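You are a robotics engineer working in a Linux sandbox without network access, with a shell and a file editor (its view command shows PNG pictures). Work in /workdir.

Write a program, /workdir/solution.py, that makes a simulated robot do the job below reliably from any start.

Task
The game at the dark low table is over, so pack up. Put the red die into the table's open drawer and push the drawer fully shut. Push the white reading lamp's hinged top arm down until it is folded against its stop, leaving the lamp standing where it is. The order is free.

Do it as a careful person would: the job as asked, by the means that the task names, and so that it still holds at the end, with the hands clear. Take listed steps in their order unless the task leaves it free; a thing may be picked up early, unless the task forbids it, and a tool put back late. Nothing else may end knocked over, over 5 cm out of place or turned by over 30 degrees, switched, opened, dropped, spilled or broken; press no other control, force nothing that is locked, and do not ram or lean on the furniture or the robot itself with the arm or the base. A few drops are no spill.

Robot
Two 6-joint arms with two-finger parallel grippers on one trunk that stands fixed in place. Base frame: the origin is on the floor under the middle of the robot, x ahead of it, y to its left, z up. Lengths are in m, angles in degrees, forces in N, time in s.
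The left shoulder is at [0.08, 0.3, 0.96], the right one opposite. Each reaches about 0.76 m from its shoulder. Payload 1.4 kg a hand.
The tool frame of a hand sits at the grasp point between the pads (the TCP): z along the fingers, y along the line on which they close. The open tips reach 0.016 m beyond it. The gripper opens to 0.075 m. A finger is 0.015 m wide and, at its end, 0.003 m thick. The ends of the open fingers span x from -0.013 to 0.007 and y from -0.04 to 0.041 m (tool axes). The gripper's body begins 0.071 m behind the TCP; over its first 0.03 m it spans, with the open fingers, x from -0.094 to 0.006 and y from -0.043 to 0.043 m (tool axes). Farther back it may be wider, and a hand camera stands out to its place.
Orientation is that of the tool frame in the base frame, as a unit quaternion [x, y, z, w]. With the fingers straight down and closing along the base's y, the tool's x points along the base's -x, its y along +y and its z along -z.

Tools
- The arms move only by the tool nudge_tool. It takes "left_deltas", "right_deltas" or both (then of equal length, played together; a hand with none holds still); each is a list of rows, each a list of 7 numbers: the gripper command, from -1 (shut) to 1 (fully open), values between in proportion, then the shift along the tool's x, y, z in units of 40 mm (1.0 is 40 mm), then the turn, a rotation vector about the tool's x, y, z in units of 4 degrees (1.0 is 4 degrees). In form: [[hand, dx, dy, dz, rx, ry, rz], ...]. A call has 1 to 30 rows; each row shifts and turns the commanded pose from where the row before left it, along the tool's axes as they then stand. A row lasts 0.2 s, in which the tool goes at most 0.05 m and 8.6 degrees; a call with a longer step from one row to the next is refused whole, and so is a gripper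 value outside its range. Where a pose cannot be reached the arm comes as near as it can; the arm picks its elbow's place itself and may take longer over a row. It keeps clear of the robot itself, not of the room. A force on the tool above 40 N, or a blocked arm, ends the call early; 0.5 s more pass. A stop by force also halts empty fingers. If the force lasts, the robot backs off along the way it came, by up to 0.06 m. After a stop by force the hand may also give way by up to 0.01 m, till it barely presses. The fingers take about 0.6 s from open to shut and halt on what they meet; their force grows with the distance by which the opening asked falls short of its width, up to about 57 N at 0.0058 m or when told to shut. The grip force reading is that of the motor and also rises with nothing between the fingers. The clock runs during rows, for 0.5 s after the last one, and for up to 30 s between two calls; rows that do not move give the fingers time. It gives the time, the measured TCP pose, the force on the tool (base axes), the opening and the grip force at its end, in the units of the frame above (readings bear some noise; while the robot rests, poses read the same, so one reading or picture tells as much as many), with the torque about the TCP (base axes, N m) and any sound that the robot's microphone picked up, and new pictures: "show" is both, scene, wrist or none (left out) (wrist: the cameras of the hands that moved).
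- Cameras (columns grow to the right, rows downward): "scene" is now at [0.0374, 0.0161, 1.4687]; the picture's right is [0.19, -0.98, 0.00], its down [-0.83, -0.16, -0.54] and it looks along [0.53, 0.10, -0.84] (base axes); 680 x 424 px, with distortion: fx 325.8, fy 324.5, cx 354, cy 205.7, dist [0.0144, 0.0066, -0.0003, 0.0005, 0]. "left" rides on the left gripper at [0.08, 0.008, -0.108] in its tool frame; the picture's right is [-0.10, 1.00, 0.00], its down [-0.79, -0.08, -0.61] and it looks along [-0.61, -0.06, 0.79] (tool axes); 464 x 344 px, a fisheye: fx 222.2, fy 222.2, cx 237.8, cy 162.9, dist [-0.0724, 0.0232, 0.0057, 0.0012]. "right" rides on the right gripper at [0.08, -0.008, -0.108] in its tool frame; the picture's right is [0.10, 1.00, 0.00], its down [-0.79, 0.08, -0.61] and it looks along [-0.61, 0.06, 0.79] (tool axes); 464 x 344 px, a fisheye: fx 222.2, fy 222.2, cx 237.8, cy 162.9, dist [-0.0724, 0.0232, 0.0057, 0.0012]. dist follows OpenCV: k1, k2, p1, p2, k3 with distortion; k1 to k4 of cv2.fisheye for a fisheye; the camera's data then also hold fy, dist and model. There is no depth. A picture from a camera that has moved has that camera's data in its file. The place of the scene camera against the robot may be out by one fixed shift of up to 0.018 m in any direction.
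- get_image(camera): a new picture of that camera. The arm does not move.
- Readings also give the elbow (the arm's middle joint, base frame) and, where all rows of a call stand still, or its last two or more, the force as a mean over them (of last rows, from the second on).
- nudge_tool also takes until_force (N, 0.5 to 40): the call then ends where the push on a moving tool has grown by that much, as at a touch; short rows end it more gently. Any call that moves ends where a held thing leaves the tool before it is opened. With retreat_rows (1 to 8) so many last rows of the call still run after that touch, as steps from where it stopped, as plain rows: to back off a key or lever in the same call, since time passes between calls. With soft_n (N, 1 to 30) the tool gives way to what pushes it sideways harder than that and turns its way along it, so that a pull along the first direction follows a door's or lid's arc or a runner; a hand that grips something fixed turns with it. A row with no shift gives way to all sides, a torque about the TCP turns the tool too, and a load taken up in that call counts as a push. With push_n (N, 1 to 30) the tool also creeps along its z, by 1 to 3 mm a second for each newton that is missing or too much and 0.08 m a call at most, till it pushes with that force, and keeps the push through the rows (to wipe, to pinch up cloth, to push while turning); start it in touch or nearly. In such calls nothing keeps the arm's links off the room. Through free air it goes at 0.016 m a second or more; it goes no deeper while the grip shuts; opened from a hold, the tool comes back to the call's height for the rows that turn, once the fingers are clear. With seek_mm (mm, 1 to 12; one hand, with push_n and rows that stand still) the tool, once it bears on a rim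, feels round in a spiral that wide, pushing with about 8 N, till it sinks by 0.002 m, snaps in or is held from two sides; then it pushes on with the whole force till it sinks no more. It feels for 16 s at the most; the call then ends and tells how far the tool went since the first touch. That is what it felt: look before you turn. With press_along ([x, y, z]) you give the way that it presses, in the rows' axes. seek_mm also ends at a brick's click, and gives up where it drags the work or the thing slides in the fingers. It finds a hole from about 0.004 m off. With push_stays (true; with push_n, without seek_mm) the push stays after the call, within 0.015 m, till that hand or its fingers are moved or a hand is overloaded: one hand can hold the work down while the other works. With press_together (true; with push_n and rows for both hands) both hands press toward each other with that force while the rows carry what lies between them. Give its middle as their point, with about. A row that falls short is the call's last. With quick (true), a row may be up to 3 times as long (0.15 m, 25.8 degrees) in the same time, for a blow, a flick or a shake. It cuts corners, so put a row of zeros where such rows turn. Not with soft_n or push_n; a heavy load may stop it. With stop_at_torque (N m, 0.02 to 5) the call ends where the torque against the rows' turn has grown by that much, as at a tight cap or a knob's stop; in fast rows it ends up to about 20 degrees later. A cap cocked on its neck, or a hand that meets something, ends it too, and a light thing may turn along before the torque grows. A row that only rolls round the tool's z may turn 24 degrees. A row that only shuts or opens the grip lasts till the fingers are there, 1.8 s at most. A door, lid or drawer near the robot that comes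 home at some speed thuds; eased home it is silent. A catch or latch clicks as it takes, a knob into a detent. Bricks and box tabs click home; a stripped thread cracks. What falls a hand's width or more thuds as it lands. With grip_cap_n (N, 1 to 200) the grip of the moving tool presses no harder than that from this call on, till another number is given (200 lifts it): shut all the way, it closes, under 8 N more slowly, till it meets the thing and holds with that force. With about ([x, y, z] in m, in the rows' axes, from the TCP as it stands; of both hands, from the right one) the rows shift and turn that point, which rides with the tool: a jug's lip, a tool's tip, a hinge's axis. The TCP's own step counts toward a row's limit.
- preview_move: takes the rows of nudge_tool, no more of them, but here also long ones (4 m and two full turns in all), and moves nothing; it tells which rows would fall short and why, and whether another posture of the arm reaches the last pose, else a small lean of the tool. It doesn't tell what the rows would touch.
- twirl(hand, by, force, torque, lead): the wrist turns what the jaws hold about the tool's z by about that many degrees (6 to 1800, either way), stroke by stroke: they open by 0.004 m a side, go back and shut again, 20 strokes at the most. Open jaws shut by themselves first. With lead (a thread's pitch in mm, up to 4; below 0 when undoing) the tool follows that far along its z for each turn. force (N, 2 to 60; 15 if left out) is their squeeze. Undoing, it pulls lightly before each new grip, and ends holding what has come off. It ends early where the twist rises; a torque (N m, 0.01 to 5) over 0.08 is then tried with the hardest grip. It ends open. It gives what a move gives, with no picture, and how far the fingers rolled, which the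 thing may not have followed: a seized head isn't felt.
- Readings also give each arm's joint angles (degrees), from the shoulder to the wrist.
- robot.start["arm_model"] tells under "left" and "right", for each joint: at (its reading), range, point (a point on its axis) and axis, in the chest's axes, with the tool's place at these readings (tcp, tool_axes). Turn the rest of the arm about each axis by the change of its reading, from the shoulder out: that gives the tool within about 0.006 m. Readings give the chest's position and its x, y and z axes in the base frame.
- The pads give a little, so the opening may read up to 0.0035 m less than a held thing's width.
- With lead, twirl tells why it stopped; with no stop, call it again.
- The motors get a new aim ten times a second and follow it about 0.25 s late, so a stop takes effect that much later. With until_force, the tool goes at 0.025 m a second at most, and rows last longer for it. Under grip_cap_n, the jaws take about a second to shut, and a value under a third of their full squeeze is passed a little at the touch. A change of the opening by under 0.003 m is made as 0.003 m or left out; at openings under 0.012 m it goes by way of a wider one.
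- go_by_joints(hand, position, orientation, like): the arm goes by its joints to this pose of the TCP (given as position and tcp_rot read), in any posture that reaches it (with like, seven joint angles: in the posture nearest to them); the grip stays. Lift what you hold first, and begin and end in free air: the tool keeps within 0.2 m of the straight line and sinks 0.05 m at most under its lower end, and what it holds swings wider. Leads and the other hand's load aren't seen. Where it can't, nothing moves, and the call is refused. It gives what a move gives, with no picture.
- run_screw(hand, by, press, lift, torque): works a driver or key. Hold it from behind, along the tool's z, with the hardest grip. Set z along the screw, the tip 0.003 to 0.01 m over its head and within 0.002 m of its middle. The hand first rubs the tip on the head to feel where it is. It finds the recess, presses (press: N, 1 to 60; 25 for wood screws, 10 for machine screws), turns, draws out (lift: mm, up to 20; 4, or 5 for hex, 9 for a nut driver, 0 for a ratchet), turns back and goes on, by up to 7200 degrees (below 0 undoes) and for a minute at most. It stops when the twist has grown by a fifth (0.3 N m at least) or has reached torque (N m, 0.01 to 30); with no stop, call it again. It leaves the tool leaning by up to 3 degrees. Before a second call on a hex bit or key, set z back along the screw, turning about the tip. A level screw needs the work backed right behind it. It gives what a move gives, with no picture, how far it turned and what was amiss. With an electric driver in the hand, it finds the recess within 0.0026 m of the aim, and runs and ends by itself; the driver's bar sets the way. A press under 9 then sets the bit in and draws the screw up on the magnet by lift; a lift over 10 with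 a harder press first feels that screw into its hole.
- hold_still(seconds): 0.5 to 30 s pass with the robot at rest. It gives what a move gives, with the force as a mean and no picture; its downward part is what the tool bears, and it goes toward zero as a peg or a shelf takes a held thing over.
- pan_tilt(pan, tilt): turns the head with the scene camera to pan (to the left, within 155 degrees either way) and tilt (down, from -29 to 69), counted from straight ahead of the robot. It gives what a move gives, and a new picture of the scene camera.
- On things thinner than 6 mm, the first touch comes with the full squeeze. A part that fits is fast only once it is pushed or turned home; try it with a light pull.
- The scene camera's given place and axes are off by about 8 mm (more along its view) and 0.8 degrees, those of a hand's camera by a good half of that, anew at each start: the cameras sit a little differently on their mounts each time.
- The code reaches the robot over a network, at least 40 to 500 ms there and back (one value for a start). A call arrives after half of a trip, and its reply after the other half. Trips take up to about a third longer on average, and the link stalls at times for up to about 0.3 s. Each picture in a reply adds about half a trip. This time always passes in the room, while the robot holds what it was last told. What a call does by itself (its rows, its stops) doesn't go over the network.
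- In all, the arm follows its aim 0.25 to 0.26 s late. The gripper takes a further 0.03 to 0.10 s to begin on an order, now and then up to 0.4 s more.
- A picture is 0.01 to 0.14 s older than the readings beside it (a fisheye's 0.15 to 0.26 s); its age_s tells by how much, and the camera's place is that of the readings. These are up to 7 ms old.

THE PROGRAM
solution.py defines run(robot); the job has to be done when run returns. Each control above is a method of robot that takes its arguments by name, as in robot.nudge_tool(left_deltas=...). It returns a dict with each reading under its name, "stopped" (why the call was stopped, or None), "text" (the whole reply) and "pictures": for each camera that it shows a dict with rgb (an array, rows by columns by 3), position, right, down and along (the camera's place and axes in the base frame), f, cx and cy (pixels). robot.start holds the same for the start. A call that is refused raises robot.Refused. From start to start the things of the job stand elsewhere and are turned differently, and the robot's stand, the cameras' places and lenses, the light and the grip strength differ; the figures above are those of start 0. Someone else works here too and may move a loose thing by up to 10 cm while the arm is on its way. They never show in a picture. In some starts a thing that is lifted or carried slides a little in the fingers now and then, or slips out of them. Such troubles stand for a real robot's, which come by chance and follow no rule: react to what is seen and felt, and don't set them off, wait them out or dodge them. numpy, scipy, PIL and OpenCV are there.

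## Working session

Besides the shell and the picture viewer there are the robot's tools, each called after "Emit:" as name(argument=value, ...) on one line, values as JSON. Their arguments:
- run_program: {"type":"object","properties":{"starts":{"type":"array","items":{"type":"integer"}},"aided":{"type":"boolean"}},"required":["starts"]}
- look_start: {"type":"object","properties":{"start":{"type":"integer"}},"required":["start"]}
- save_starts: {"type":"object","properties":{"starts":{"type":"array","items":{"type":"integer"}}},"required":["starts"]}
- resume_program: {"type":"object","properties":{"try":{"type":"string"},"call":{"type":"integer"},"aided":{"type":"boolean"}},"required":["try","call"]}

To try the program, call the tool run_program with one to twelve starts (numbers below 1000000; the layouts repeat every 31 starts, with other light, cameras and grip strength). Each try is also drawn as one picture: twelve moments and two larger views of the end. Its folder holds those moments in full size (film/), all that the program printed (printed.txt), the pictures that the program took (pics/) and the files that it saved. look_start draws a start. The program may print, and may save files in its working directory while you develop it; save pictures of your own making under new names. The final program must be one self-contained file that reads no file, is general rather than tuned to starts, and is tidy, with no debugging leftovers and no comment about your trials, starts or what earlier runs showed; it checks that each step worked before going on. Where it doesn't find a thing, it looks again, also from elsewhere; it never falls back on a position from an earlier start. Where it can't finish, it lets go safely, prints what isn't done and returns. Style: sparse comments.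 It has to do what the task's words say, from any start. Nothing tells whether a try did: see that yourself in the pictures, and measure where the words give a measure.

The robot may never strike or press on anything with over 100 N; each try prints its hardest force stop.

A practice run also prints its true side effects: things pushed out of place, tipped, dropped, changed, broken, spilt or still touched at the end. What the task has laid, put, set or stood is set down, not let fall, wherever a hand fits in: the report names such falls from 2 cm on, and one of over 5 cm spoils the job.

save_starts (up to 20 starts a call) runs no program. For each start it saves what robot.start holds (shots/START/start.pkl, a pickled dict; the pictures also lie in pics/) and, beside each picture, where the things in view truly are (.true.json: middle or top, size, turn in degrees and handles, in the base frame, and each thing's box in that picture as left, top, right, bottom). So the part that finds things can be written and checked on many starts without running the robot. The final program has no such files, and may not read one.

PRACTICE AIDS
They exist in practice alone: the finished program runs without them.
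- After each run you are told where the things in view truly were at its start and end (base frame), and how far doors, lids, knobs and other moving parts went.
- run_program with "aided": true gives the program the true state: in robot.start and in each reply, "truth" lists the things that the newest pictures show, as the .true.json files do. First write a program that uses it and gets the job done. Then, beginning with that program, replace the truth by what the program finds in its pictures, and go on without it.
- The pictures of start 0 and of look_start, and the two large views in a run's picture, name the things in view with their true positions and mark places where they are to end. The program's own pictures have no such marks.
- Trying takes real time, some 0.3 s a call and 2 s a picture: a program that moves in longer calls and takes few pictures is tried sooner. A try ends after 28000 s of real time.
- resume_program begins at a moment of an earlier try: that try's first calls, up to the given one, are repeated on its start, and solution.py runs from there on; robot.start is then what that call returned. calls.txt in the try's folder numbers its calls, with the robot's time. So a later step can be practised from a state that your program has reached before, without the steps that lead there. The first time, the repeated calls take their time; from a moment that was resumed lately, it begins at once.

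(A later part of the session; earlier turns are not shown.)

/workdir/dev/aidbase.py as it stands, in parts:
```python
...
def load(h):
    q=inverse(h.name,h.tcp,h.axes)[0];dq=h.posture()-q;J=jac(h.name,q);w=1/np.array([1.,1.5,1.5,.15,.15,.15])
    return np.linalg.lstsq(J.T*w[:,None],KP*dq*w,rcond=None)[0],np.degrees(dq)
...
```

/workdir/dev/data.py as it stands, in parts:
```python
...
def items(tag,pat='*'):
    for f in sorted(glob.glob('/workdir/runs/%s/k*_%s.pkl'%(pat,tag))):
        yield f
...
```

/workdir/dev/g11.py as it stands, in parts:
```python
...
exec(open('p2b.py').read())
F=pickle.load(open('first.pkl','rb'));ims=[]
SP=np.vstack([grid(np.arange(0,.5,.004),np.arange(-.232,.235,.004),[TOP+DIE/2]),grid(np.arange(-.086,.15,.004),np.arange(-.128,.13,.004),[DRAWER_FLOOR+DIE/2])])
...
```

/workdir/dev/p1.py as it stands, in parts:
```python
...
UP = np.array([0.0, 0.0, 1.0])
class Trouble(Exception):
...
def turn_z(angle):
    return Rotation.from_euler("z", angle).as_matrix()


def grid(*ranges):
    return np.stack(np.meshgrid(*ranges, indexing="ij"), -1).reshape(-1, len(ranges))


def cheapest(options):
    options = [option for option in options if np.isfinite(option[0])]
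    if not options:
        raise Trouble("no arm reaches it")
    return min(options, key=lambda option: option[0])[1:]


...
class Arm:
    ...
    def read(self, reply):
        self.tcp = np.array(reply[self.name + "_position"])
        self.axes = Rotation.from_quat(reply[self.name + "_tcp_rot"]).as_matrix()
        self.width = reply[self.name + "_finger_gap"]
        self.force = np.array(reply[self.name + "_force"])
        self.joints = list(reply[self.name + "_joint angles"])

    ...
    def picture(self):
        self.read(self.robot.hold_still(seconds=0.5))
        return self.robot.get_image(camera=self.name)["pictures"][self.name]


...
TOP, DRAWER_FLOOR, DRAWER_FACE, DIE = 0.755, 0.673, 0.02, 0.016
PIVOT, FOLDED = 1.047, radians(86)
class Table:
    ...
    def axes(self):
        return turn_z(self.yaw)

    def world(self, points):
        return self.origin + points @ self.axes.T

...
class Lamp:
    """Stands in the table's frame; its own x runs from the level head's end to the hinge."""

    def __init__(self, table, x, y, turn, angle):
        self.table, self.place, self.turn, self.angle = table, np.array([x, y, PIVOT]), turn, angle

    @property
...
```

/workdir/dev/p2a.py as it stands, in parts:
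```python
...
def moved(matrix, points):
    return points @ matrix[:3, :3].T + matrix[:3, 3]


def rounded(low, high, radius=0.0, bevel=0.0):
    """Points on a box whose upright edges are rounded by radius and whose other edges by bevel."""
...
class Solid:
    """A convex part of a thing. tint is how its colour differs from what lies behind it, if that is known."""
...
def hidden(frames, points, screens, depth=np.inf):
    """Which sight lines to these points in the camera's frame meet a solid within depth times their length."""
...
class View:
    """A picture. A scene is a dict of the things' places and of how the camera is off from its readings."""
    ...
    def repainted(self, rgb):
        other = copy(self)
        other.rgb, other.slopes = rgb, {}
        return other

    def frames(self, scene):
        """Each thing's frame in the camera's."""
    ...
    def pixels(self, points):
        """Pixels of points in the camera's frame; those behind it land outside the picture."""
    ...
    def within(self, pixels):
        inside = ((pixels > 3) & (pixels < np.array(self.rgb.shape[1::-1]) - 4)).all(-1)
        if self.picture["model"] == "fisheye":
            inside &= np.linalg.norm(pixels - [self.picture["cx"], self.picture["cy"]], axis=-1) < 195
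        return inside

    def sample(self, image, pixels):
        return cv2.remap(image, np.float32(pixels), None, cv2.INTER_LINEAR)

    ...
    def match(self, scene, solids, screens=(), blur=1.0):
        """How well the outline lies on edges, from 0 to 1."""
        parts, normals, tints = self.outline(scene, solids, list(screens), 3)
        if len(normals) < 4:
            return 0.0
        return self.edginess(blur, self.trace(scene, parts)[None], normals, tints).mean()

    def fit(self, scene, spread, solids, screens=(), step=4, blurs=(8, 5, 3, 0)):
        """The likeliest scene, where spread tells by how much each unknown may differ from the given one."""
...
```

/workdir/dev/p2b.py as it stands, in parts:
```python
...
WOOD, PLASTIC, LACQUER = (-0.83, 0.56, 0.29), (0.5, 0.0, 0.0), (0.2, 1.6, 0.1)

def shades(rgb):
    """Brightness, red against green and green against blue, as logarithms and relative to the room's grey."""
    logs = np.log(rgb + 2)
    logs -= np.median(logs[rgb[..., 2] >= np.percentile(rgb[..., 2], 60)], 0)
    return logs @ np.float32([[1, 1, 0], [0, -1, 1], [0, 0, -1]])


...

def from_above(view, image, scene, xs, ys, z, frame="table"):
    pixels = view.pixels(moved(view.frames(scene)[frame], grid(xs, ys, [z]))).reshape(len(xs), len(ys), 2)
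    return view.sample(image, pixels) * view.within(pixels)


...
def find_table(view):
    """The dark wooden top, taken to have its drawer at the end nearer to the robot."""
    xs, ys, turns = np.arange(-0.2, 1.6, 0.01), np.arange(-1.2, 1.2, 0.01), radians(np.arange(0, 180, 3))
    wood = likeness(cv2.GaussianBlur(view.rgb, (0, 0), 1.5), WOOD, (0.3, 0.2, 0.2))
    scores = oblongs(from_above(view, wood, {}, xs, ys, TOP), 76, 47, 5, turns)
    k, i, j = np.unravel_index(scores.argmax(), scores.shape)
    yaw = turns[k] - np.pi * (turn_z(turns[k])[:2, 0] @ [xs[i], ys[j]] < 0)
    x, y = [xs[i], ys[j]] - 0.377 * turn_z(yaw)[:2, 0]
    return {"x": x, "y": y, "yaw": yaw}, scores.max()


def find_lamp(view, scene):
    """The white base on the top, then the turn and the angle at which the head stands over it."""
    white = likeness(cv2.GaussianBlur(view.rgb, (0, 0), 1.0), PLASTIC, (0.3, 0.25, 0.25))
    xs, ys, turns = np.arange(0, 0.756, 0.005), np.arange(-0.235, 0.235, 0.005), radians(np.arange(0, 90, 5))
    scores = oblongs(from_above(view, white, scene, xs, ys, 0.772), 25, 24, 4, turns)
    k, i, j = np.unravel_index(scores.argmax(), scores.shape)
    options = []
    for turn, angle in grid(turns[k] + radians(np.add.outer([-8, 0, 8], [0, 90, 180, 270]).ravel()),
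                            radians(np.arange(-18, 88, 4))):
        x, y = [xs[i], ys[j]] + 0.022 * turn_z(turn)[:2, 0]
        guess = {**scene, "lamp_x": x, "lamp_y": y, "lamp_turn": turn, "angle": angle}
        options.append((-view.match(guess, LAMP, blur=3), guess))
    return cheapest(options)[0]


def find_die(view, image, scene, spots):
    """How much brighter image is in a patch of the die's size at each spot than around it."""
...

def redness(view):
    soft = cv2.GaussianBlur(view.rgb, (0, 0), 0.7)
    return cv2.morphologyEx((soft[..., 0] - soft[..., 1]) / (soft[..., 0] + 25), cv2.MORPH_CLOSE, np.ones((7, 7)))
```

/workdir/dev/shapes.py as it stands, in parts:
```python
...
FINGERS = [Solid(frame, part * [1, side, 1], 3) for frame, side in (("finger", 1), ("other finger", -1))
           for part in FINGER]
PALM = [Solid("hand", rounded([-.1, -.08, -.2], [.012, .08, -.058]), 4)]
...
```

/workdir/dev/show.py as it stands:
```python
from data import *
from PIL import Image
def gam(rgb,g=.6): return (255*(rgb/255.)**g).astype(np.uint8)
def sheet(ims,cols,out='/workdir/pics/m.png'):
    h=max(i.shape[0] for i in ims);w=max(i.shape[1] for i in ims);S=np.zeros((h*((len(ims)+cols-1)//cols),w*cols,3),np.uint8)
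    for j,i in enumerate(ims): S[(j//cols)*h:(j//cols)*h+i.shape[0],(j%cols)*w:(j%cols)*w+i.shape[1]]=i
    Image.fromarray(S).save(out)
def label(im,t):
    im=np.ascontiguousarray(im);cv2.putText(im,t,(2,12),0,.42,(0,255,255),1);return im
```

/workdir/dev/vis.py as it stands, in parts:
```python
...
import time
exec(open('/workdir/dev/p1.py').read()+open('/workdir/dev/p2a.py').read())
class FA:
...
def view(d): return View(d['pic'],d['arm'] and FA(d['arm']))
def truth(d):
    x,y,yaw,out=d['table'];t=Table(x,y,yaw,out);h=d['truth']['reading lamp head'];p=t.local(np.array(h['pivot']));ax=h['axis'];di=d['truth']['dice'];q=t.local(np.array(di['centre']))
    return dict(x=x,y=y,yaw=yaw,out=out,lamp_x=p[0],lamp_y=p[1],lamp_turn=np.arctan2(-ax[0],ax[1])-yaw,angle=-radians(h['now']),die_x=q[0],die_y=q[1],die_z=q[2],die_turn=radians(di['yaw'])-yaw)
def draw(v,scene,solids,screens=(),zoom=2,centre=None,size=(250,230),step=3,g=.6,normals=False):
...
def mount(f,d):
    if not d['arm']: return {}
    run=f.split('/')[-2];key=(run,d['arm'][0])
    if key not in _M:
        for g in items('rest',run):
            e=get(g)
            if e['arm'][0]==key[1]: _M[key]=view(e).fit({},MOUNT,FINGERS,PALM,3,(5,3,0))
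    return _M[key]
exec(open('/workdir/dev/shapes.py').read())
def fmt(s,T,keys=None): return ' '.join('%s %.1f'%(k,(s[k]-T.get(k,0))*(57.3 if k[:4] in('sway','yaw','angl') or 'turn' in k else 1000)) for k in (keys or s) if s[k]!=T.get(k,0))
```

View /workdir/pics/m.png

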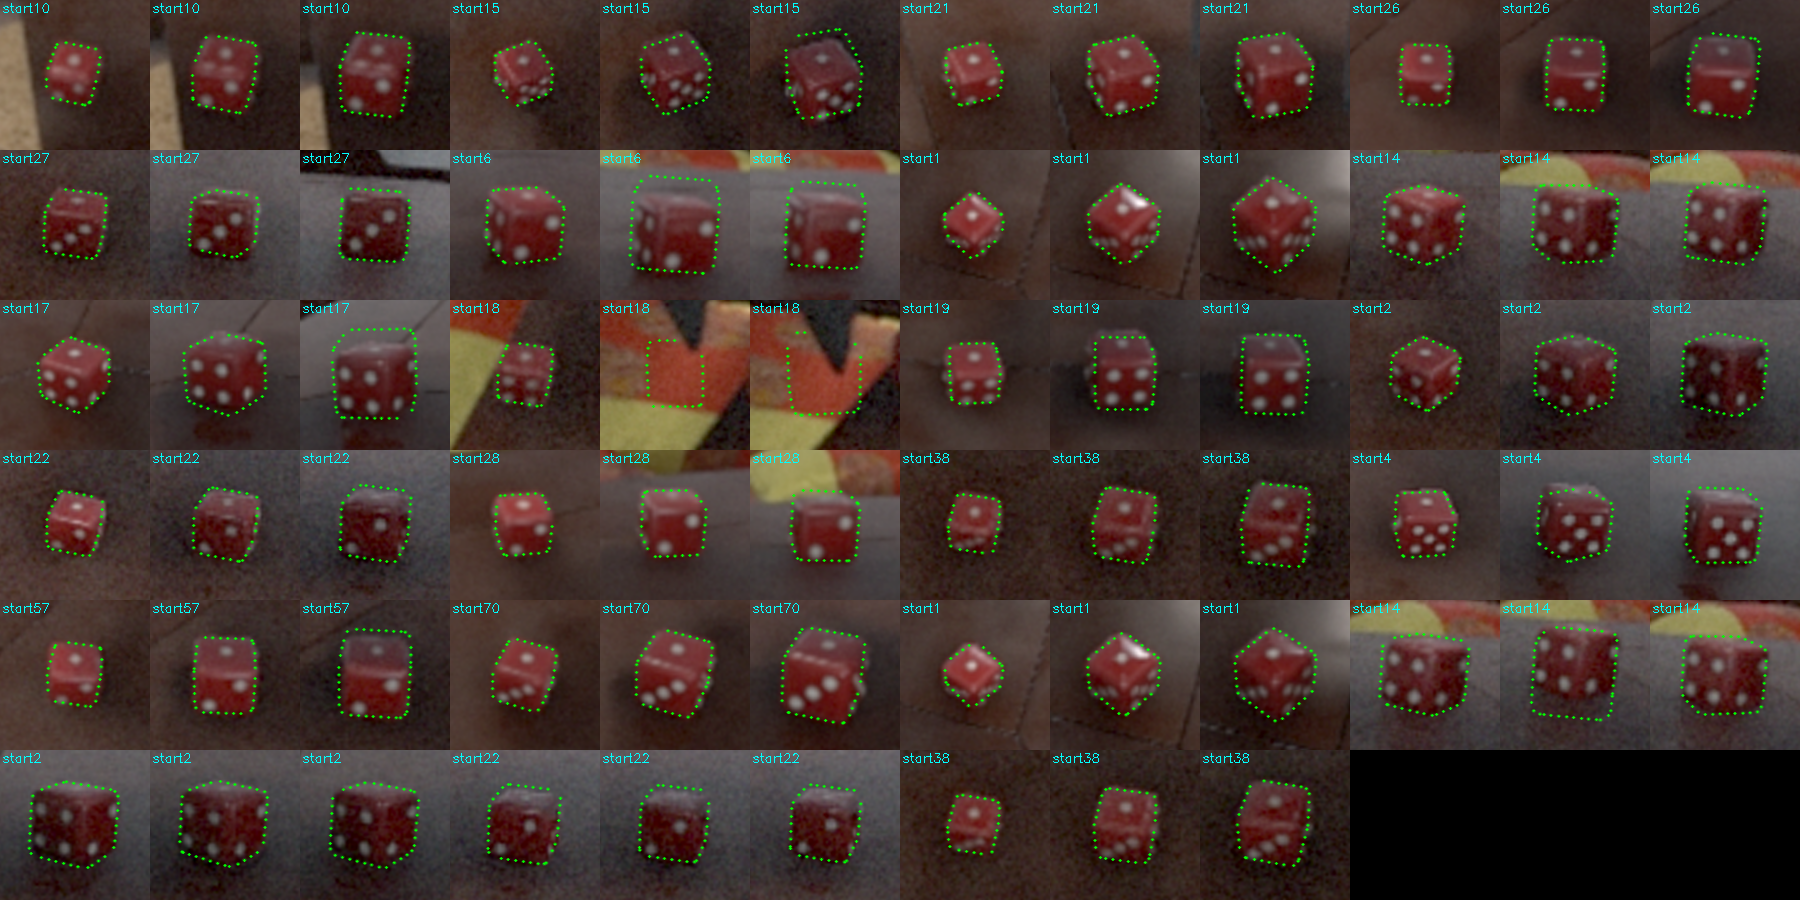

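```bash
cd /workdir/dev && python3 - <<'E'
s=open('p2b.py').read()
old=s[s.index("def shades(rgb):"):s.index("def from_above")]
new='''def grey_of(view):
    """The colour of walls and floor, which are the bluest things around."""
    blue = view.rgb[..., 2]
    return np.median(view.rgb[blue >= np.percentile(blue, 60)], 0)


def likeness(view, grey, blur, shade, spread):
    """Shades are logarithms of brightness, of red over green and of green over blue, all relative to grey."""
    logs = np.log((cv2.GaussianBlur(view.rgb, (0, 0), blur) + 2) / (grey + 2))
    shades = logs @ [[1, 1, 0], [0, -1, 1], [0, 0, -1]]
    return np.float32(np.exp(-0.5 * (((shades - shade) / spread) ** 2).sum(-1)))


'''
s=s.replace(old,new)
s=s.replace("likeness(cv2.GaussianBlur(view.rgb, (0, 0), 1.5), WOOD,","likeness(view, grey_of(view), 1.5, WOOD,")
s=s.replace("likeness(cv2.GaussianBlur(view.rgb, (0, 0), 1.0), PLASTIC,","likeness(view, grey_of(view), 1.0, PLASTIC,")
s=s[:s.index("\n\ndef redness")]
open('p2b.py','w').write(s)
E
cat > g13.py <<'E'
from vis import *
import pickle,sys
cv2.setNumThreads(1)
exec(open('p2b.py').read())
F=pickle.load(open('first.pkl','rb'));ims=[];HAND=FINGERS+PALM
tint=eval(sys.argv[1]);K=int(sys.argv[2])
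CUBE=[Solid('die',rounded([-DIE/2]*3,[DIE/2]*3,.002,.002),2,tint)]
E=[]
for run in F:
    if run[:3]=='017': continue
    row=[];g=None;es=[]
    for f in (sorted(list(items('wdie',run))+list(items('wdieR',run)))[-3:]):
        d=get(f);v=view(d);T=truth(d);s={**T,**mount(f,d)};t=np.array([T['die_'+k] for k in 'xyz']);_,tcp,axes,_=d['arm'];rest='R' in f[-6:]
        grey=[grey_of(view(e)) for e in map(get,items('rest',run)) if e['arm'][0]==d['arm'][0]][0]
        SP=t+grid(*[np.arange(-.05,.05,.003)]*2,[-.006,0,.006])
        sc=find_die(v,likeness(v,grey,2.5,(-.3,1.25,.1),(.5,.35,.2)),s,SP)*np.exp(-.5*(((SP-t)/[.06,.06,.02])**2).sum(1));p=SP[sc.argmax()]
        px=v.pixels(moved(v.frames(s)['table'],SP));far=np.linalg.norm(px-px[sc.argmax()],axis=1)>25
        w=v.repainted(cv2.morphologyEx(cv2.GaussianBlur(v.rgb,(0,0),.6),cv2.MORPH_OPEN,cv2.getStructuringElement(cv2.MORPH_ELLIPSE,(K,K))))
        if g is None:
            fits=[w.fit({**s,'die_x':p[0],'die_y':p[1],'die_turn':a},dict(die_x=.008,die_y=.008,die_z=.004,die_turn=.25),CUBE,HAND,2,(3,2)) for a in (0,.52,1.05)]
            g=max(fits,key=lambda g:w.match(g,CUBE,HAND))
        else: g=w.fit(g,dict(die_x=.003,die_y=.003,die_z=.002,die_turn=.1),CUBE,HAND,2,(3,2))
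        q=np.array([g['die_'+k] for k in 'xyz'])
        e=turn_z(T['yaw'])@(q-t);h=axes[:,1]*[1,1,0];h/=np.linalg.norm(h);e=np.array([e@np.cross(h,UP),e@h,e[2]])*1000;es.append(e)
        row.append('%2.0f/%2.0f %-13s %.2f'%(100*sc.max(),100*sc[far].max(),e.round().astype(int),w.match(g,CUBE,HAND)))
        ims.append(label(draw(v,g,CUBE,HAND,zoom=2.5,size=(60,60)),run[4:]))
    E.append(es)
    if len(sys.argv)>3: print(run.ljust(12),'%2.0f'%np.degrees(np.arccos(-axes[2,2])),' | '.join(row),'z%.0f'%(1000*((tcp+axes@[.005,0,.0154])[2]-TOP)))
E=np.array(E);print(sys.argv[1:],'mean',E.mean(0).round(1).tolist(),'std',E.std(0).round(1).tolist(),'d',(E[:,2]-E[:,0]).std(0).round(1))
if len(sys.argv)>3: sheet(ims,12)
E
(python3 g13.py "(.8,-.42,-.42)" 7; python3 g13.py "(.8,-.42,-.42)" 1;python3 g13.py "(0,0,0)" 1) & python3 g13.py "(0,0,0)" 7 v; wait
```

```text
['(.8,-.42,-.42)', '7'] mean [[3.6, 4.9, -0.2], [4.0, 4.8, 0.0], [4.4, 4.6, -0.1]] std [[5.2, 15.9, 1.2], [4.9, 16.0, 1.6], [4.8, 15.9, 1.8]] d [1.2 2.4 0.9]
018_start10  16 73/ 1 [ 2 -4  0]    0.68 | 80/ 5 [ 2 -1  1]    0.70 | 73/ 2 [2 1 0]       0.68 z2
018_start15  16 79/ 2 [-2 -1  1]    0.68 | 75/ 2 [-1 -1  1]    0.63 | 71/ 3 [ 0 -1  1]    0.66 z9
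018_start21  20 68/ 1 [-6 -5 -2]    0.71 | 77/ 5 [-3 -6 -2]    0.71 | 73/ 6 [-1 -6 -3]    0.67 z-1
018_start26  24 74/ 1 [2 7 2]       0.64 | 71/ 1 [1 5 2]       0.68 | 64/ 2 [0 2 3]       0.68 z6
018_start27  48 66/ 2 [ 4 -1 -1]    0.62 | 45/ 5 [ 5  0 -4]    0.52 | 37/ 0 [ 8 -1 -1]    0.69 z2
018_start6   44 64/ 3 [ 2 -2  0]    0.56 | 62/10 [ 3 -2  1]    0.50 | 58/11 [ 3 -3 -3]    0.54 z6
019_start1    8  2/ 2 [ 1 -2 -1]    0.69 |  2/ 2 [ 1 -2 -1]    0.64 |  1/ 1 [ 1 -1 -1]    0.58 z0
019_start14  45 72/ 5 [ 4 -2 -1]    0.57 | 59/12 [ 5 -2 -2]    0.57 | 58/12 [ 7 -2 -3]    0.59 z2
019_start17  40 75/ 7 [ 0  2 -3]    0.69 | 65/21 [ 1 -1 -2]    0.49 | 51/19 [ 3  0 -2]    0.45 z8
019_start18  36 70/ 8 [6 4 4]       0.58 | 55/ 8 [7 3 5]       0.56 | 44/15 [6 4 5]       0.46 z7
019_start19  29 80/ 1 [5 7 3]       0.68 | 77/ 3 [4 6 5]       0.60 | 56/ 3 [4 5 4]       0.53 z7
019_start2   41 77/ 2 [5 0 2]       0.63 | 50/ 9 [5 2 3]       0.52 | 27/ 2 [5 3 2]       0.50 z5
019_start22  33 65/ 1 [ 2 -3 -4]    0.69 | 53/ 1 [ 2 -2 -3]    0.58 | 34/ 1 [ 1 -2 -7]    0.47 z-1
019_start28  41 68/ 2 [ 4 -1  1]    0.66 | 68/15 [4 2 2]       0.59 | 64/10 [5 2 0]       0.55 z4
019_start38   8  1/ 1 [ 6 75  1]    0.24 |  2/ 1 [ 6 75  0]    0.19 |  2/ 1 [ 5 75  0]    0.16 z0
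019_start4   41 77/ 1 [2 6 1]       0.65 | 52/ 1 [4 3 2]       0.54 | 47/ 1 [4 1 0]       0.57 z5
019_start57  24 72/ 1 [1 6 2]       0.67 | 67/ 2 [0 3 3]       0.70 | 61/ 3 [-1  2  3]    0.67 z9
019_start70  25 76/ 1 [-3 -3 -1]    0.70 | 74/ 8 [-1 -2 -2]    0.70 | 63/10 [-1 -3 -3]    0.68 z-1
024_start1    7  2/ 2 [ 2 -2  0]    0.68 |  1/ 1 [ 1 -2 -1]    0.63 |  1/ 1 [ 2 -1 -1]    0.57 z1
024_start14  46 63/12 [ 6 -3 -3]    0.55 | 62/12 [ 8 -2 -3]    0.53 | 61/12 [ 7 -1 -3]    0.56 z2
024_start2   40 43/ 4 [8 2 1]       0.45 | 39/ 5 [8 2 1]       0.42 | 34/ 3 [7 2 1]       0.47 z5
024_start22  32 40/ 4 [-12  -2  -2] 0.45 | 27/ 1 [-12  -3  -2] 0.47 | 35/ 1 [-13  -3  -2] 0.48 z-1
024_start38   7  1/ 1 [14 37  1]    0.25 |  2/ 1 [13 38  0]    0.17 |  1/ 1 [16 36  1]    0.30 z0
['(0,0,0)', '7', 'v'] mean [[2.3, 5.0, 0.0], [2.7, 4.9, 0.1], [3.1, 4.7, -0.4]] std [[4.8, 17.0, 1.9], [4.7, 17.0, 2.4], [5.1, 16.9, 2.7]] d [1.8 2.3 1.1]
['(.8,-.42,-.42)', '1'] mean [[3.2, 4.9, -0.2], [3.4, 4.8, -0.2], [3.7, 4.6, -0.4]] std [[5.4, 16.0, 0.9], [5.1, 16.1, 1.0], [4.9, 15.6, 1.2]] d [1.  2.4 0.8]Traceback (most recent call last):
  File "/workdir/dev/g13.py", line 22, in <module>
    else: g=w.fit(g,dict(die_x=.003,die_y=.003,die_z=.002,die_turn=.1),CUBE,HAND,2,(3,2))
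            ~~~~~^^^^^^^^^^^^^^^^^^^^^^^^^^^^^^^^^^^^^^^^^^^^^^^^^^^^^^^^^^^^^^^^^^^^^^^^
  File "<string>", line 557, in fit
  File "<string>", line 543, in polish
  File "<string>", line 524, in prepare
vis.Trouble: it is not in view
```

View /workdir/pics/m.png

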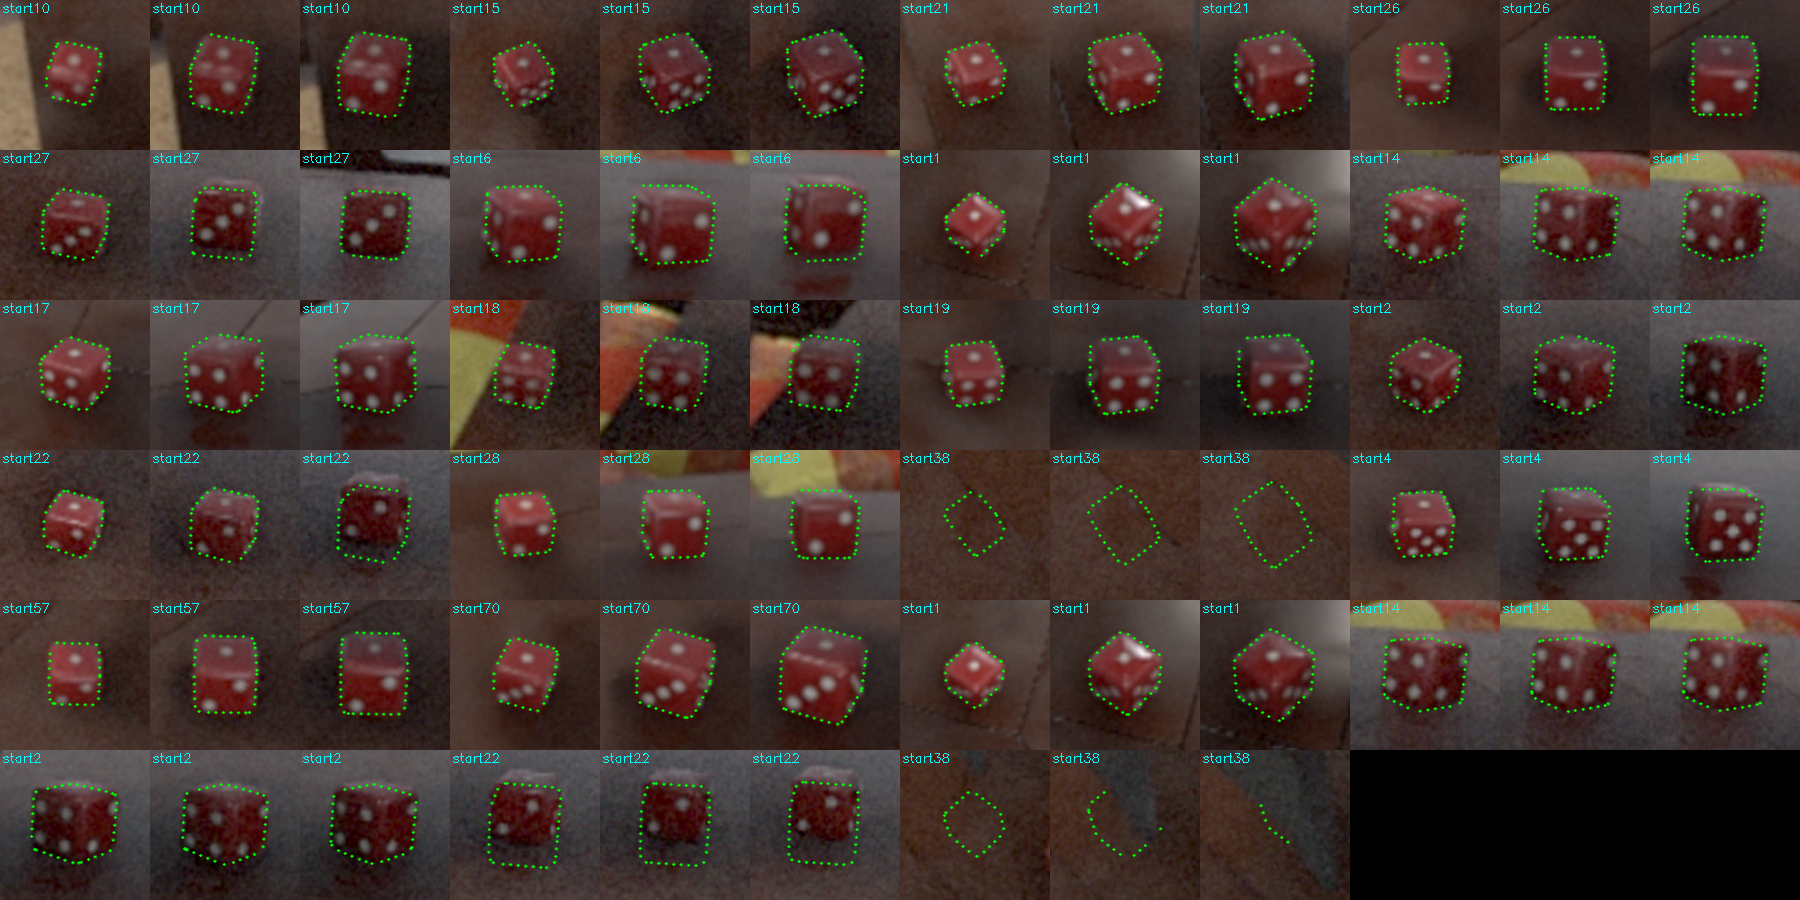

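```bash
cd /workdir/dev && python3 - <<'E'
s=open('p2b.py').read()
old=s[s.index("def grey_of(view):"):s.index("def from_above")]
new='''def likeness(view, blur, shade, spread):
    """Shades are logarithms of brightness, of red over green and of green over blue, relative to the room's grey."""
    logs = np.log(cv2.GaussianBlur(view.rgb, (0, 0), blur) + 2)
    grey = np.median(logs[(np.ptp(logs, axis=2) < 0.4) & (logs.min(2) > 3.2)], 0)
    shades = (logs - grey) @ [[1, 1, 0], [0, -1, 1], [0, 0, -1]]
    return np.float32(np.exp(-0.5 * (((shades - shade) / spread) ** 2).sum(-1)))


'''
s=s.replace(old,new).replace("grey_of(view), ","")
open('p2b.py','w').write(s)
E
cat > g14.py <<'E'
from vis import *
import pickle,ds
F=pickle.load(open('first.pkl','rb'))
def sh(v,blur):
    logs = np.log(cv2.GaussianBlur(v.rgb, (0, 0), blur) + 2)
    m=(np.ptp(logs, axis=2) < 0.4) & (logs.min(2) > 3.2);grey = np.median(logs[m], 0)
    return np.float32((logs - grey) @ [[1, 1, 0], [0, -1, 1], [0, 0, -1]]),np.exp(grey),m.mean()
from collections import defaultdict
R=defaultdict(list)
for run in F:
    f=list(items('die',run))[0];d=get(f);v=view(d);T=truth(d);s={**F[run],**{k:T[k] for k in T if k[:3]=='die'}};fr=v.frames(s)
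    S,g,m=sh(v,1.2);R['grey'].append(np.r_[g[0],np.log(g[0]/g[1]),np.log(g[1]/g[2]),m])
    at=lambda n,p:np.median(v.sample(S,v.pixels(moved(fr[n],np.array(p)))[None])[0],0)
    R['wood'].append(at('table',grid(np.arange(.05,.7,.05),[0,.05,.1,.15],[TOP])));R['lamp'].append(at('lamp',grid([-.05,-.03],[-.02,.02],[.775])));R['die'].append(at('die',[[0,0,.003]]))
    R['coaster'].append(at('table',grid([-.02,-.01],[.05,.07],[.678])));R['floor'].append(at('table',grid([-.02,-.04],[-.05,-.07],[.673])))
    for f in list(items('wdie',run))[-2:]+list(items('wdieR',run))[:1]:
        d=get(f);v=view(d);T=truth(d);fr=v.frames({**T,**mount(f,d)});S,g,m=sh(v,2.5)
        R['wgrey'].append(np.r_[g[0],np.log(g[0]/g[1]),np.log(g[1]/g[2]),m]);R['wdie'].append(at('die',grid(*[[-.003,0,.003]]*3)))
for k,a in R.items(): a=np.array(a);print(k,'med',np.median(a,0).round(2),'min',a.min(0).round(2),'max',a.max(0).round(2))
E
python3 g14.py
```

```text
grey med [ 7.881e+01 -6.000e-02 -9.000e-02  5.800e-01] min [63.75 -0.13 -0.14  0.47] max [ 8.957e+01 -0.000e+00 -6.000e-02  7.100e-01]
wood med [-0.71  0.55  0.3 ] min [-0.78  0.51  0.26] max [-0.62  0.58  0.35]
lamp med [0.68 0.06 0.13] min [0.63 0.05 0.11] max [0.75 0.08 0.15]
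die med [0.3  0.94 0.14] min [-0.23  0.82  0.11] max [0.41 1.06 0.19]
coaster med [0.36 0.33 0.49] min [0.32 0.31 0.46] max [0.47 0.35 0.51]
floor med [-0.19  0.47  0.33] min [-0.25  0.42  0.29] max [-0.1   0.5   0.38]
wgrey med [ 6.476e+01 -5.000e-02 -8.000e-02  4.200e-01] min [54.37 -0.13 -0.11  0.26] max [ 8.174e+01  3.000e-02 -2.000e-02  5.500e-01]
wdie med [-0.16  1.05  0.11] min [-0.95  0.76  0.  ] max [0.26 1.59 0.18]
```

```bash
cd /workdir/dev && cat > p2b.py <<'E'


# ---- Finding the things

BRIGHT = (0.45, 0.62, 0.64)
LAMP = [Solid("lamp", rounded([-.085, -.06, TOP], [.0407, .06, .7755], .018, .005), 2, BRIGHT),
        Solid("lamp", rounded([.0107, -.0117, .77], [.0146, .0117, 1.0485], .003), 2, BRIGHT),
        Solid("head", rounded([-.1985, -.0173, -.0052], [0, .0173, .0052], .006, .003), 2, BRIGHT),
        Solid("head", rounded([-.0066, -.0066, -.0164], [.0066, .0066, .0164], .0066)[:, [0, 2, 1]], 2, BRIGHT)]
TABLE = [Solid("table", rounded([-.0035, -.235, .7297], [.756, .235, TOP]), 1),
         Solid("table", rounded([-.0035, -.235, TOP - .001], [.756, .235, TOP]), 1.5)]
DRAWER = [Solid("drawer", rounded([-.001, -.184, .661], [.0106, .184, .7214]), 0),
          Solid("drawer", rounded([.01, -.144, .663], [.28, .144, .7156]), -1)]
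CUBE = [Solid("die", rounded([-DIE / 2] * 3, [DIE / 2] * 3, .002, .002), 2)]
FINGER = [np.array([(.005, 0, .0154), (.005, .0033, .0154), (-.003, 0, .0154), (-.003, .001, .0154), (.005, 0, -.06),
                    (.005, .0212, -.06), (-.06, 0, -.06), (-.06, .001, -.06)]),
          np.array([(.005, 0, -.003), (.005, .0016, -.003), (0, 0, -.003), (.005, .02, -.036), (.005, .0283, -.06),
                    (.005, 0, -.06), (0, 0, -.06)])]
FINGERS = [Solid(frame, part * [1, side, 1], 3) for frame, side in (("finger", 1), ("other finger", -1))
           for part in FINGER]
PALM = [Solid("hand", rounded([-.1, -.08, -.2], [.012, .08, -.058]), 4)]
HAND = FINGERS + PALM

# Colours: blur, shade and the shade's spread.
WOOD = 1.5, (-0.71, 0.55, 0.3), (0.3, 0.2, 0.2)
PLASTIC = 1.0, (0.62, 0.06, 0.13), (0.3, 0.25, 0.25)
CORK = 1.5, (0.36, 0.33, 0.49), (0.25, 0.15, 0.15)
FAR_RED = 1.2, (0.2, 1.0, 0.14), (0.35, 0.25, 0.15)
NEAR_RED = 2.5, (-0.25, 1.2, 0.11), (0.5, 0.35, 0.18)

# By how much the unknowns may be off.
MOUNT = {"mount_x": 0.003, "mount_y": 0.003, "mount_z": 0.007}
FROM_HEAD = {"x": 0.02, "y": 0.02, "z": 0.01, "yaw": 0.025, "sway_x": 0.012, "sway_y": 0.012, "out": 0.02}
FROM_HAND = {"x": 0.012, "y": 0.012, "z": 0.007, "sway_x": 0.05, "sway_y": 0.05, "sway_z": 0.05}
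LAMP_LOOSE = {"lamp_x": 0.012, "lamp_y": 0.012, "lamp_turn": 0.1, "angle": 0.09}
LAMP_TIGHT = {"lamp_x": 0.004, "lamp_y": 0.004, "lamp_turn": 0.025, "angle": 0.025}


def likeness(view, blur, shade, spread):
    """Shades are logarithms of brightness, of red over green and of green over blue, relative to the room's grey."""
    logs = np.log(cv2.GaussianBlur(view.rgb, (0, 0), blur) + 2)
    grey = np.median(logs[(np.ptp(logs, axis=2) < 0.4) & (logs.min(2) > 3.2)], 0)
    shades = (logs - grey) @ [[1, 1, 0], [0, -1, 1], [0, 0, -1]]
    return np.float32(np.exp(-0.5 * (((shades - shade) / spread) ** 2).sum(-1)))


def from_above(view, colour, scene, xs, ys, z):
    pixels = view.pixels(moved(view.frames(scene)["table"], grid(xs, ys, [z]))).reshape(len(xs), len(ys), 2)
    return view.sample(likeness(view, *colour), pixels) * view.within(pixels)


def find_oblong(view, colour, scene, xs, ys, z, half, rim):
    """Middle and turn of the level oblong that has most of this colour in it and least around it."""
    plan, cell = from_above(view, colour, scene, xs, ys, z), xs[1] - xs[0]
    reach = int((np.hypot(*half) + rim) / cell)
    span = np.arange(-reach, reach + 1) * cell
    options = []
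    for turn in radians(np.arange(0, 180, 3)):
        beyond = (abs(grid(span, span) @ turn_z(turn)[:2, :2]) - half).max(1)
        inside, around = beyond < 0, (beyond >= 0) & (beyond < rim)
        kernel = (inside / inside.sum() - 0.6 * around / around.sum()).reshape(len(span), -1)
        scores = cv2.filter2D(plan, -1, kernel, borderType=cv2.BORDER_CONSTANT)
        i, j = np.unravel_index(scores.argmax(), scores.shape)
        options.append((-scores.max(), np.array([xs[i], ys[j]]), turn))
    return cheapest(options)


def find_table(view):
    """The dark top, with its front toward the robot."""
    middle, yaw = find_oblong(view, WOOD, {}, np.arange(-.2, 1.6, .01), np.arange(-1.2, 1.2, .01), TOP,
                              (0.38, 0.235), 0.05)
    yaw -= np.pi * (turn_z(yaw)[:2, 0] @ middle < 0)
    x, y = middle - 0.377 * turn_z(yaw)[:2, 0]
    return {"x": x, "y": y, "yaw": yaw}


def find_drawer(view, scene, blur):
    guesses = [{**scene, "out": out} for out in np.arange(0, 0.25, 0.002 * blur)]
    return max(guesses, key=lambda guess: view.match(guess, DRAWER, TABLE, blur))


def find_lamp(view, scene):
    """The white base on the top, then the turn and the angle at which the head stands over it."""
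    middle, side = find_oblong(view, PLASTIC, scene, np.arange(0, .756, .005), np.arange(-.235, .235, .005), 0.772,
                               (0.063, 0.06), 0.02)
    guesses = []
    for quarter, aside, angle in radians(grid([0, 90, 180, 270], [-8, 0, 8], np.arange(-18, 88, 4))):
        turn = (side + quarter + aside + np.pi) % (2 * np.pi) - np.pi
        x, y = middle + 0.022 * turn_z(turn)[:2, 0]
        guesses.append({**scene, "lamp_x": x, "lamp_y": y, "lamp_turn": turn, "angle": angle})
    return view.fit(max(guesses, key=lambda guess: view.match(guess, LAMP, blur=3)), LAMP_LOOSE, LAMP)


def find_die(view, colour, scene, spots):
    """The spot with a red patch of the die's size on it, or None."""
    frames, red = view.frames(scene), likeness(view, *colour)
    seen = moved(frames["table"], spots)
    pixels, size = view.pixels(seen)[:, None], view.picture["f"] * DIE / np.linalg.norm(seen, axis=1)
    ring = size[:, None, None] * turn_z(radians(np.arange(0, 360, 30)))[:, :2, 0]
    score = view.sample(red, pixels + 0.25 * ring).mean(1) - np.quantile(view.sample(red, pixels + 1.2 * ring), .7, 1)
    score *= view.within(pixels[:, 0]) & ~hidden(frames, seen, TABLE + LAMP + DRAWER[:1], 1)
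    return spots[score.argmax()] if score.max() > 0.3 else None


def die_spots(out):
    """Wherever the die may lie on the top or in the drawer."""
    top = grid(np.arange(0, .756, .005), np.arange(-.232, .235, .004), [TOP + DIE / 2])
    drawer = grid(np.arange(.038, .3, .004) - out, np.arange(-.128, .13, .004), [DRAWER_FLOOR + DIE / 2])
    return np.vstack([top, drawer])


class Eyes:
    """seen is the scene as the head's camera has it. The hands' cameras tell where the table is for the arms."""

    def __init__(self, robot):
        self.robot, self.mounts = robot, {}
        self.seen = self.table = self.lamp = self.die = None

    def head_view(self):
        return View(self.robot.get_image(camera="scene")["pictures"]["scene"])

    def hand_view(self, arm):
        table, lamp = self.table, self.lamp
        scene = {"x": table.origin[0], "y": table.origin[1], "yaw": table.yaw, "out": table.out,
                 "lamp_x": lamp.place[0], "lamp_y": lamp.place[1], "lamp_turn": lamp.turn, "angle": lamp.angle}
        return View(arm.picture(), arm), {**scene, **self.mounts[arm]}

    def see_mount(self, arm):
        """Learn from the fingers in its picture how the camera sits on the hand."""
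        self.mounts[arm] = View(arm.picture(), arm).fit({}, MOUNT, FINGERS, PALM, 3, (5, 3, 0))

    def survey(self):
        for pan, tilt in ((0, 46), (-35, 40), (35, 40), (0, 55), (-70, 46), (70, 46)):
            guess = find_table(View(self.robot.pan_tilt(pan=pan, tilt=tilt)["pictures"]["scene"]))
            x, y, _ = Table(**guess, out=0).world(np.array([0.12, 0, 0]))
            self.robot.pan_tilt(pan=float(np.clip(np.degrees(np.arctan2(y, x)), -90, 90)), tilt=tilt)
            view = self.head_view()
            try:
                seen = view.fit(find_drawer(view, find_table(view), 4), FROM_HEAD, TABLE + DRAWER)
                seen = view.fit(find_lamp(view, seen), {**FROM_HEAD, **LAMP_LOOSE}, LAMP + TABLE + DRAWER, blurs=(3, 0))
            except Trouble:
                continue
            if view.match(seen, TABLE + DRAWER, LAMP) > 0.45 and view.match(seen, LAMP) > 0.55:
                self.seen, self.table = seen, Table(seen["x"], seen["y"], seen["yaw"], seen["out"])
                self.lamp = Lamp(self.table, seen)
                return
        raise Trouble("the table with the lamp is not to be seen")

    def see_lamp(self):
        view = self.head_view()
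        seen = view.fit({**self.seen, "angle": min(self.lamp.angle, FOLDED)}, LAMP_LOOSE, LAMP)
        if view.match(seen, LAMP) < 0.55:
            seen = find_lamp(view, self.seen)
        if view.match(seen, LAMP) < 0.55:
            raise Trouble("the lamp is not to be seen")
        self.seen, self.lamp = seen, Lamp(self.table, seen)

    def sight_lamp(self, arm):
        view, scene = self.hand_view(arm)
        scene = view.fit(scene, {**FROM_HAND, **LAMP_TIGHT}, LAMP + TABLE + DRAWER, HAND)
        if view.match(scene, LAMP, HAND) < 0.45:
            raise Trouble("the lamp is not where it was")
        lamp, sighted = self.lamp, Lamp(Table(scene["x"], scene["y"], scene["yaw"], 0), scene)
        self.table.origin[:2] += (sighted.pivot - lamp.pivot)[:2]
        lamp.place[2], lamp.turn, lamp.angle = PIVOT + scene["z"], sighted.turn, sighted.angle

    def sight_table(self, arm):
        view, scene = self.hand_view(arm)
        scene = view.fit(scene, {**FROM_HAND, "out": 0.004}, TABLE + DRAWER + LAMP, HAND)
        if view.match(scene, TABLE + DRAWER, LAMP + HAND) < 0.4:
            raise Trouble("the table is not clear to see")
        self.table.origin[:2], self.table.out = (scene["x"], scene["y"]), scene["out"]
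        return view, scene

    def see_die(self):
        self.die = find_die(self.head_view(), FAR_RED, self.seen, die_spots(self.table.out))

    def sight_die(self, arm, reach):
        """Find the die within reach of where it was and fit a cube to it, its pips left out."""
        view, scene = self.hand_view(arm)
        around = np.arange(-reach, reach + 1e-6, 0.003)
        spot = find_die(view, NEAR_RED, scene, self.die + grid(around, around, [-.006, 0, .006]))
        if spot is None:
            raise Trouble("the die is not where it was")
        plain = cv2.GaussianBlur(view.rgb, (0, 0), 0.6)
        view.rgb = cv2.morphologyEx(plain, cv2.MORPH_OPEN, cv2.getStructuringElement(cv2.MORPH_ELLIPSE, (7, 7)))
        size = min(reach / 3, 0.008)
        x, y, z = spot if reach > 0.01 else self.die
        spread = {"die_x": size, "die_y": size, "die_z": size / 2, "die_turn": 0.25}
        fits = [view.fit({**scene, "die_x": x, "die_y": y, "die_z": self.die[2], "die_turn": turn},
                         spread, CUBE, HAND, 2, (3, 2)) for turn in radians([0, 30, 60])]
        best = max(fits, key=lambda fit: view.match(fit, CUBE, HAND))
        self.die = np.array([best["die_x"], best["die_y"], best["die_z"]])
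        return self.table.world(self.die)

    def see_drawer(self):
        self.table.out = find_drawer(self.head_view(), self.seen, 1)["out"]

    def free_side(self):
        """The side of the drawer away from the coaster that lies in it."""
        xs, ys = np.arange(0.06 - self.table.out, 0.01, 0.005), np.arange(-0.12, 0.121, 0.005)
        return -1 if (from_above(self.head_view(), CORK, self.seen, xs, ys, DRAWER_FLOOR) * ys).sum() > 0 else 1
E
python3 - <<'E'
s=open('p1.py').read()
s=s.replace('''    def __init__(self, table, x, y, turn, angle):
        self.table, self.place, self.turn, self.angle = table, np.array([x, y, PIVOT]), turn, angle
''','''    def __init__(self, table, scene):
        self.table, self.place = table, np.array([scene["lamp_x"], scene["lamp_y"], PIVOT])
        self.turn, self.angle = scene["lamp_turn"], scene["angle"]
''')
open('p1.py','w').write(s)
s=open('vis.py').read()
s=s.replace("open('/workdir/dev/p2a.py').read())","open('/workdir/dev/p2a.py').read()+open('/workdir/dev/p2b.py').read())").replace("exec(open('/workdir/dev/shapes.py').read())\n","")
open('vis.py','w').write(s)
E
cat > g15.py <<'E'
from vis import *
import pickle
F=pickle.load(open('first.pkl','rb'));ims=[]
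for run in F:
    row=[]
    for f in list(items('die',run))[:1]+list(items('drawer',run)):
        d=get(f);v=view(d);T=truth(d);s=F[run]
        g=find_drawer(v,s,1);row.append('%.0f>%.0f %.2f (at0 %.2f)'%(1000*T['out'],1000*g['out'],v.match(g,DRAWER,TABLE),v.match({**g,'out':0},DRAWER,TABLE)))
    print(run.ljust(12),' | '.join(row))
    ims.append(label(draw(v,g,DRAWER,TABLE,zoom=2,size=(200,130),step=6,centre=v.pixels(moved(v.frames(s)['table'],np.array([0,0,.7])))),run))
sheet(ims[:20],5)
E
python3 g15.py
```

```text
017_start0   120>122 0.60 (at0 0.32) | 0>30 0.51 (at0 0.30)
017_start7   120>122 0.68 (at0 0.32) | 120>122 0.67 (at0 0.31) | 0>8 0.53 (at0 0.35)
018_start10  120>110 0.64 (at0 0.44) | 0>12 0.58 (at0 0.41)
018_start15  120>122 0.67 (at0 0.37) | 0>28 0.57 (at0 0.38)
018_start21  120>122 0.67 (at0 0.32) | 0>20 0.57 (at0 0.35)
018_start26  120>122 0.70 (at0 0.35) | 0>8 0.52 (at0 0.43)
018_start27  120>120 0.66 (at0 0.49) | 0>20 0.54 (at0 0.48)
018_start6   120>120 0.63 (at0 0.46) | 0>22 0.52 (at0 0.44)
019_start1   120>122 0.63 (at0 0.34) | 0>28 0.51 (at0 0.35)
019_start14  120>120 0.63 (at0 0.48) | 0>24 0.54 (at0 0.44)
019_start17  120>120 0.63 (at0 0.35) | 0>22 0.57 (at0 0.31)
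019_start18  120>122 0.61 (at0 0.36) | 0>22 0.48 (at0 0.44)
019_start19  120>122 0.60 (at0 0.34) | 0>6 0.49 (at0 0.34)
019_start2   120>122 0.59 (at0 0.38)
019_start22  120>120 0.56 (at0 0.00) | 0>18 0.45 (at0 0.00)
019_start28  120>120 0.65 (at0 0.34) | 0>20 0.55 (at0 0.36)
019_start38  120>122 0.67 (at0 0.36) | 0>10 0.51 (at0 0.32)
019_start4   120>122 0.65 (at0 0.35) | 0>28 0.54 (at0 0.44)
019_start57  120>122 0.69 (at0 0.35) | 0>10 0.52 (at0 0.46)
019_start70  120>120 0.70 (at0 0.40) | 0>16 0.52 (at0 0.49)
024_start1   120>122 0.63 (at0 0.34) | 0>28 0.53 (at0 0.38)
024_start14  120>120 0.63 (at0 0.47) | 0>24 0.54 (at0 0.47)
024_start2   120>122 0.59 (at0 0.34) | 0>6 0.50 (at0 0.35)
024_start22  120>120 0.55 (at0 0.00) | 0>18 0.46 (at0 0.00)
024_start38  120>122 0.67 (at0 0.36) | 0>10 0.51 (at0 0.34)
```

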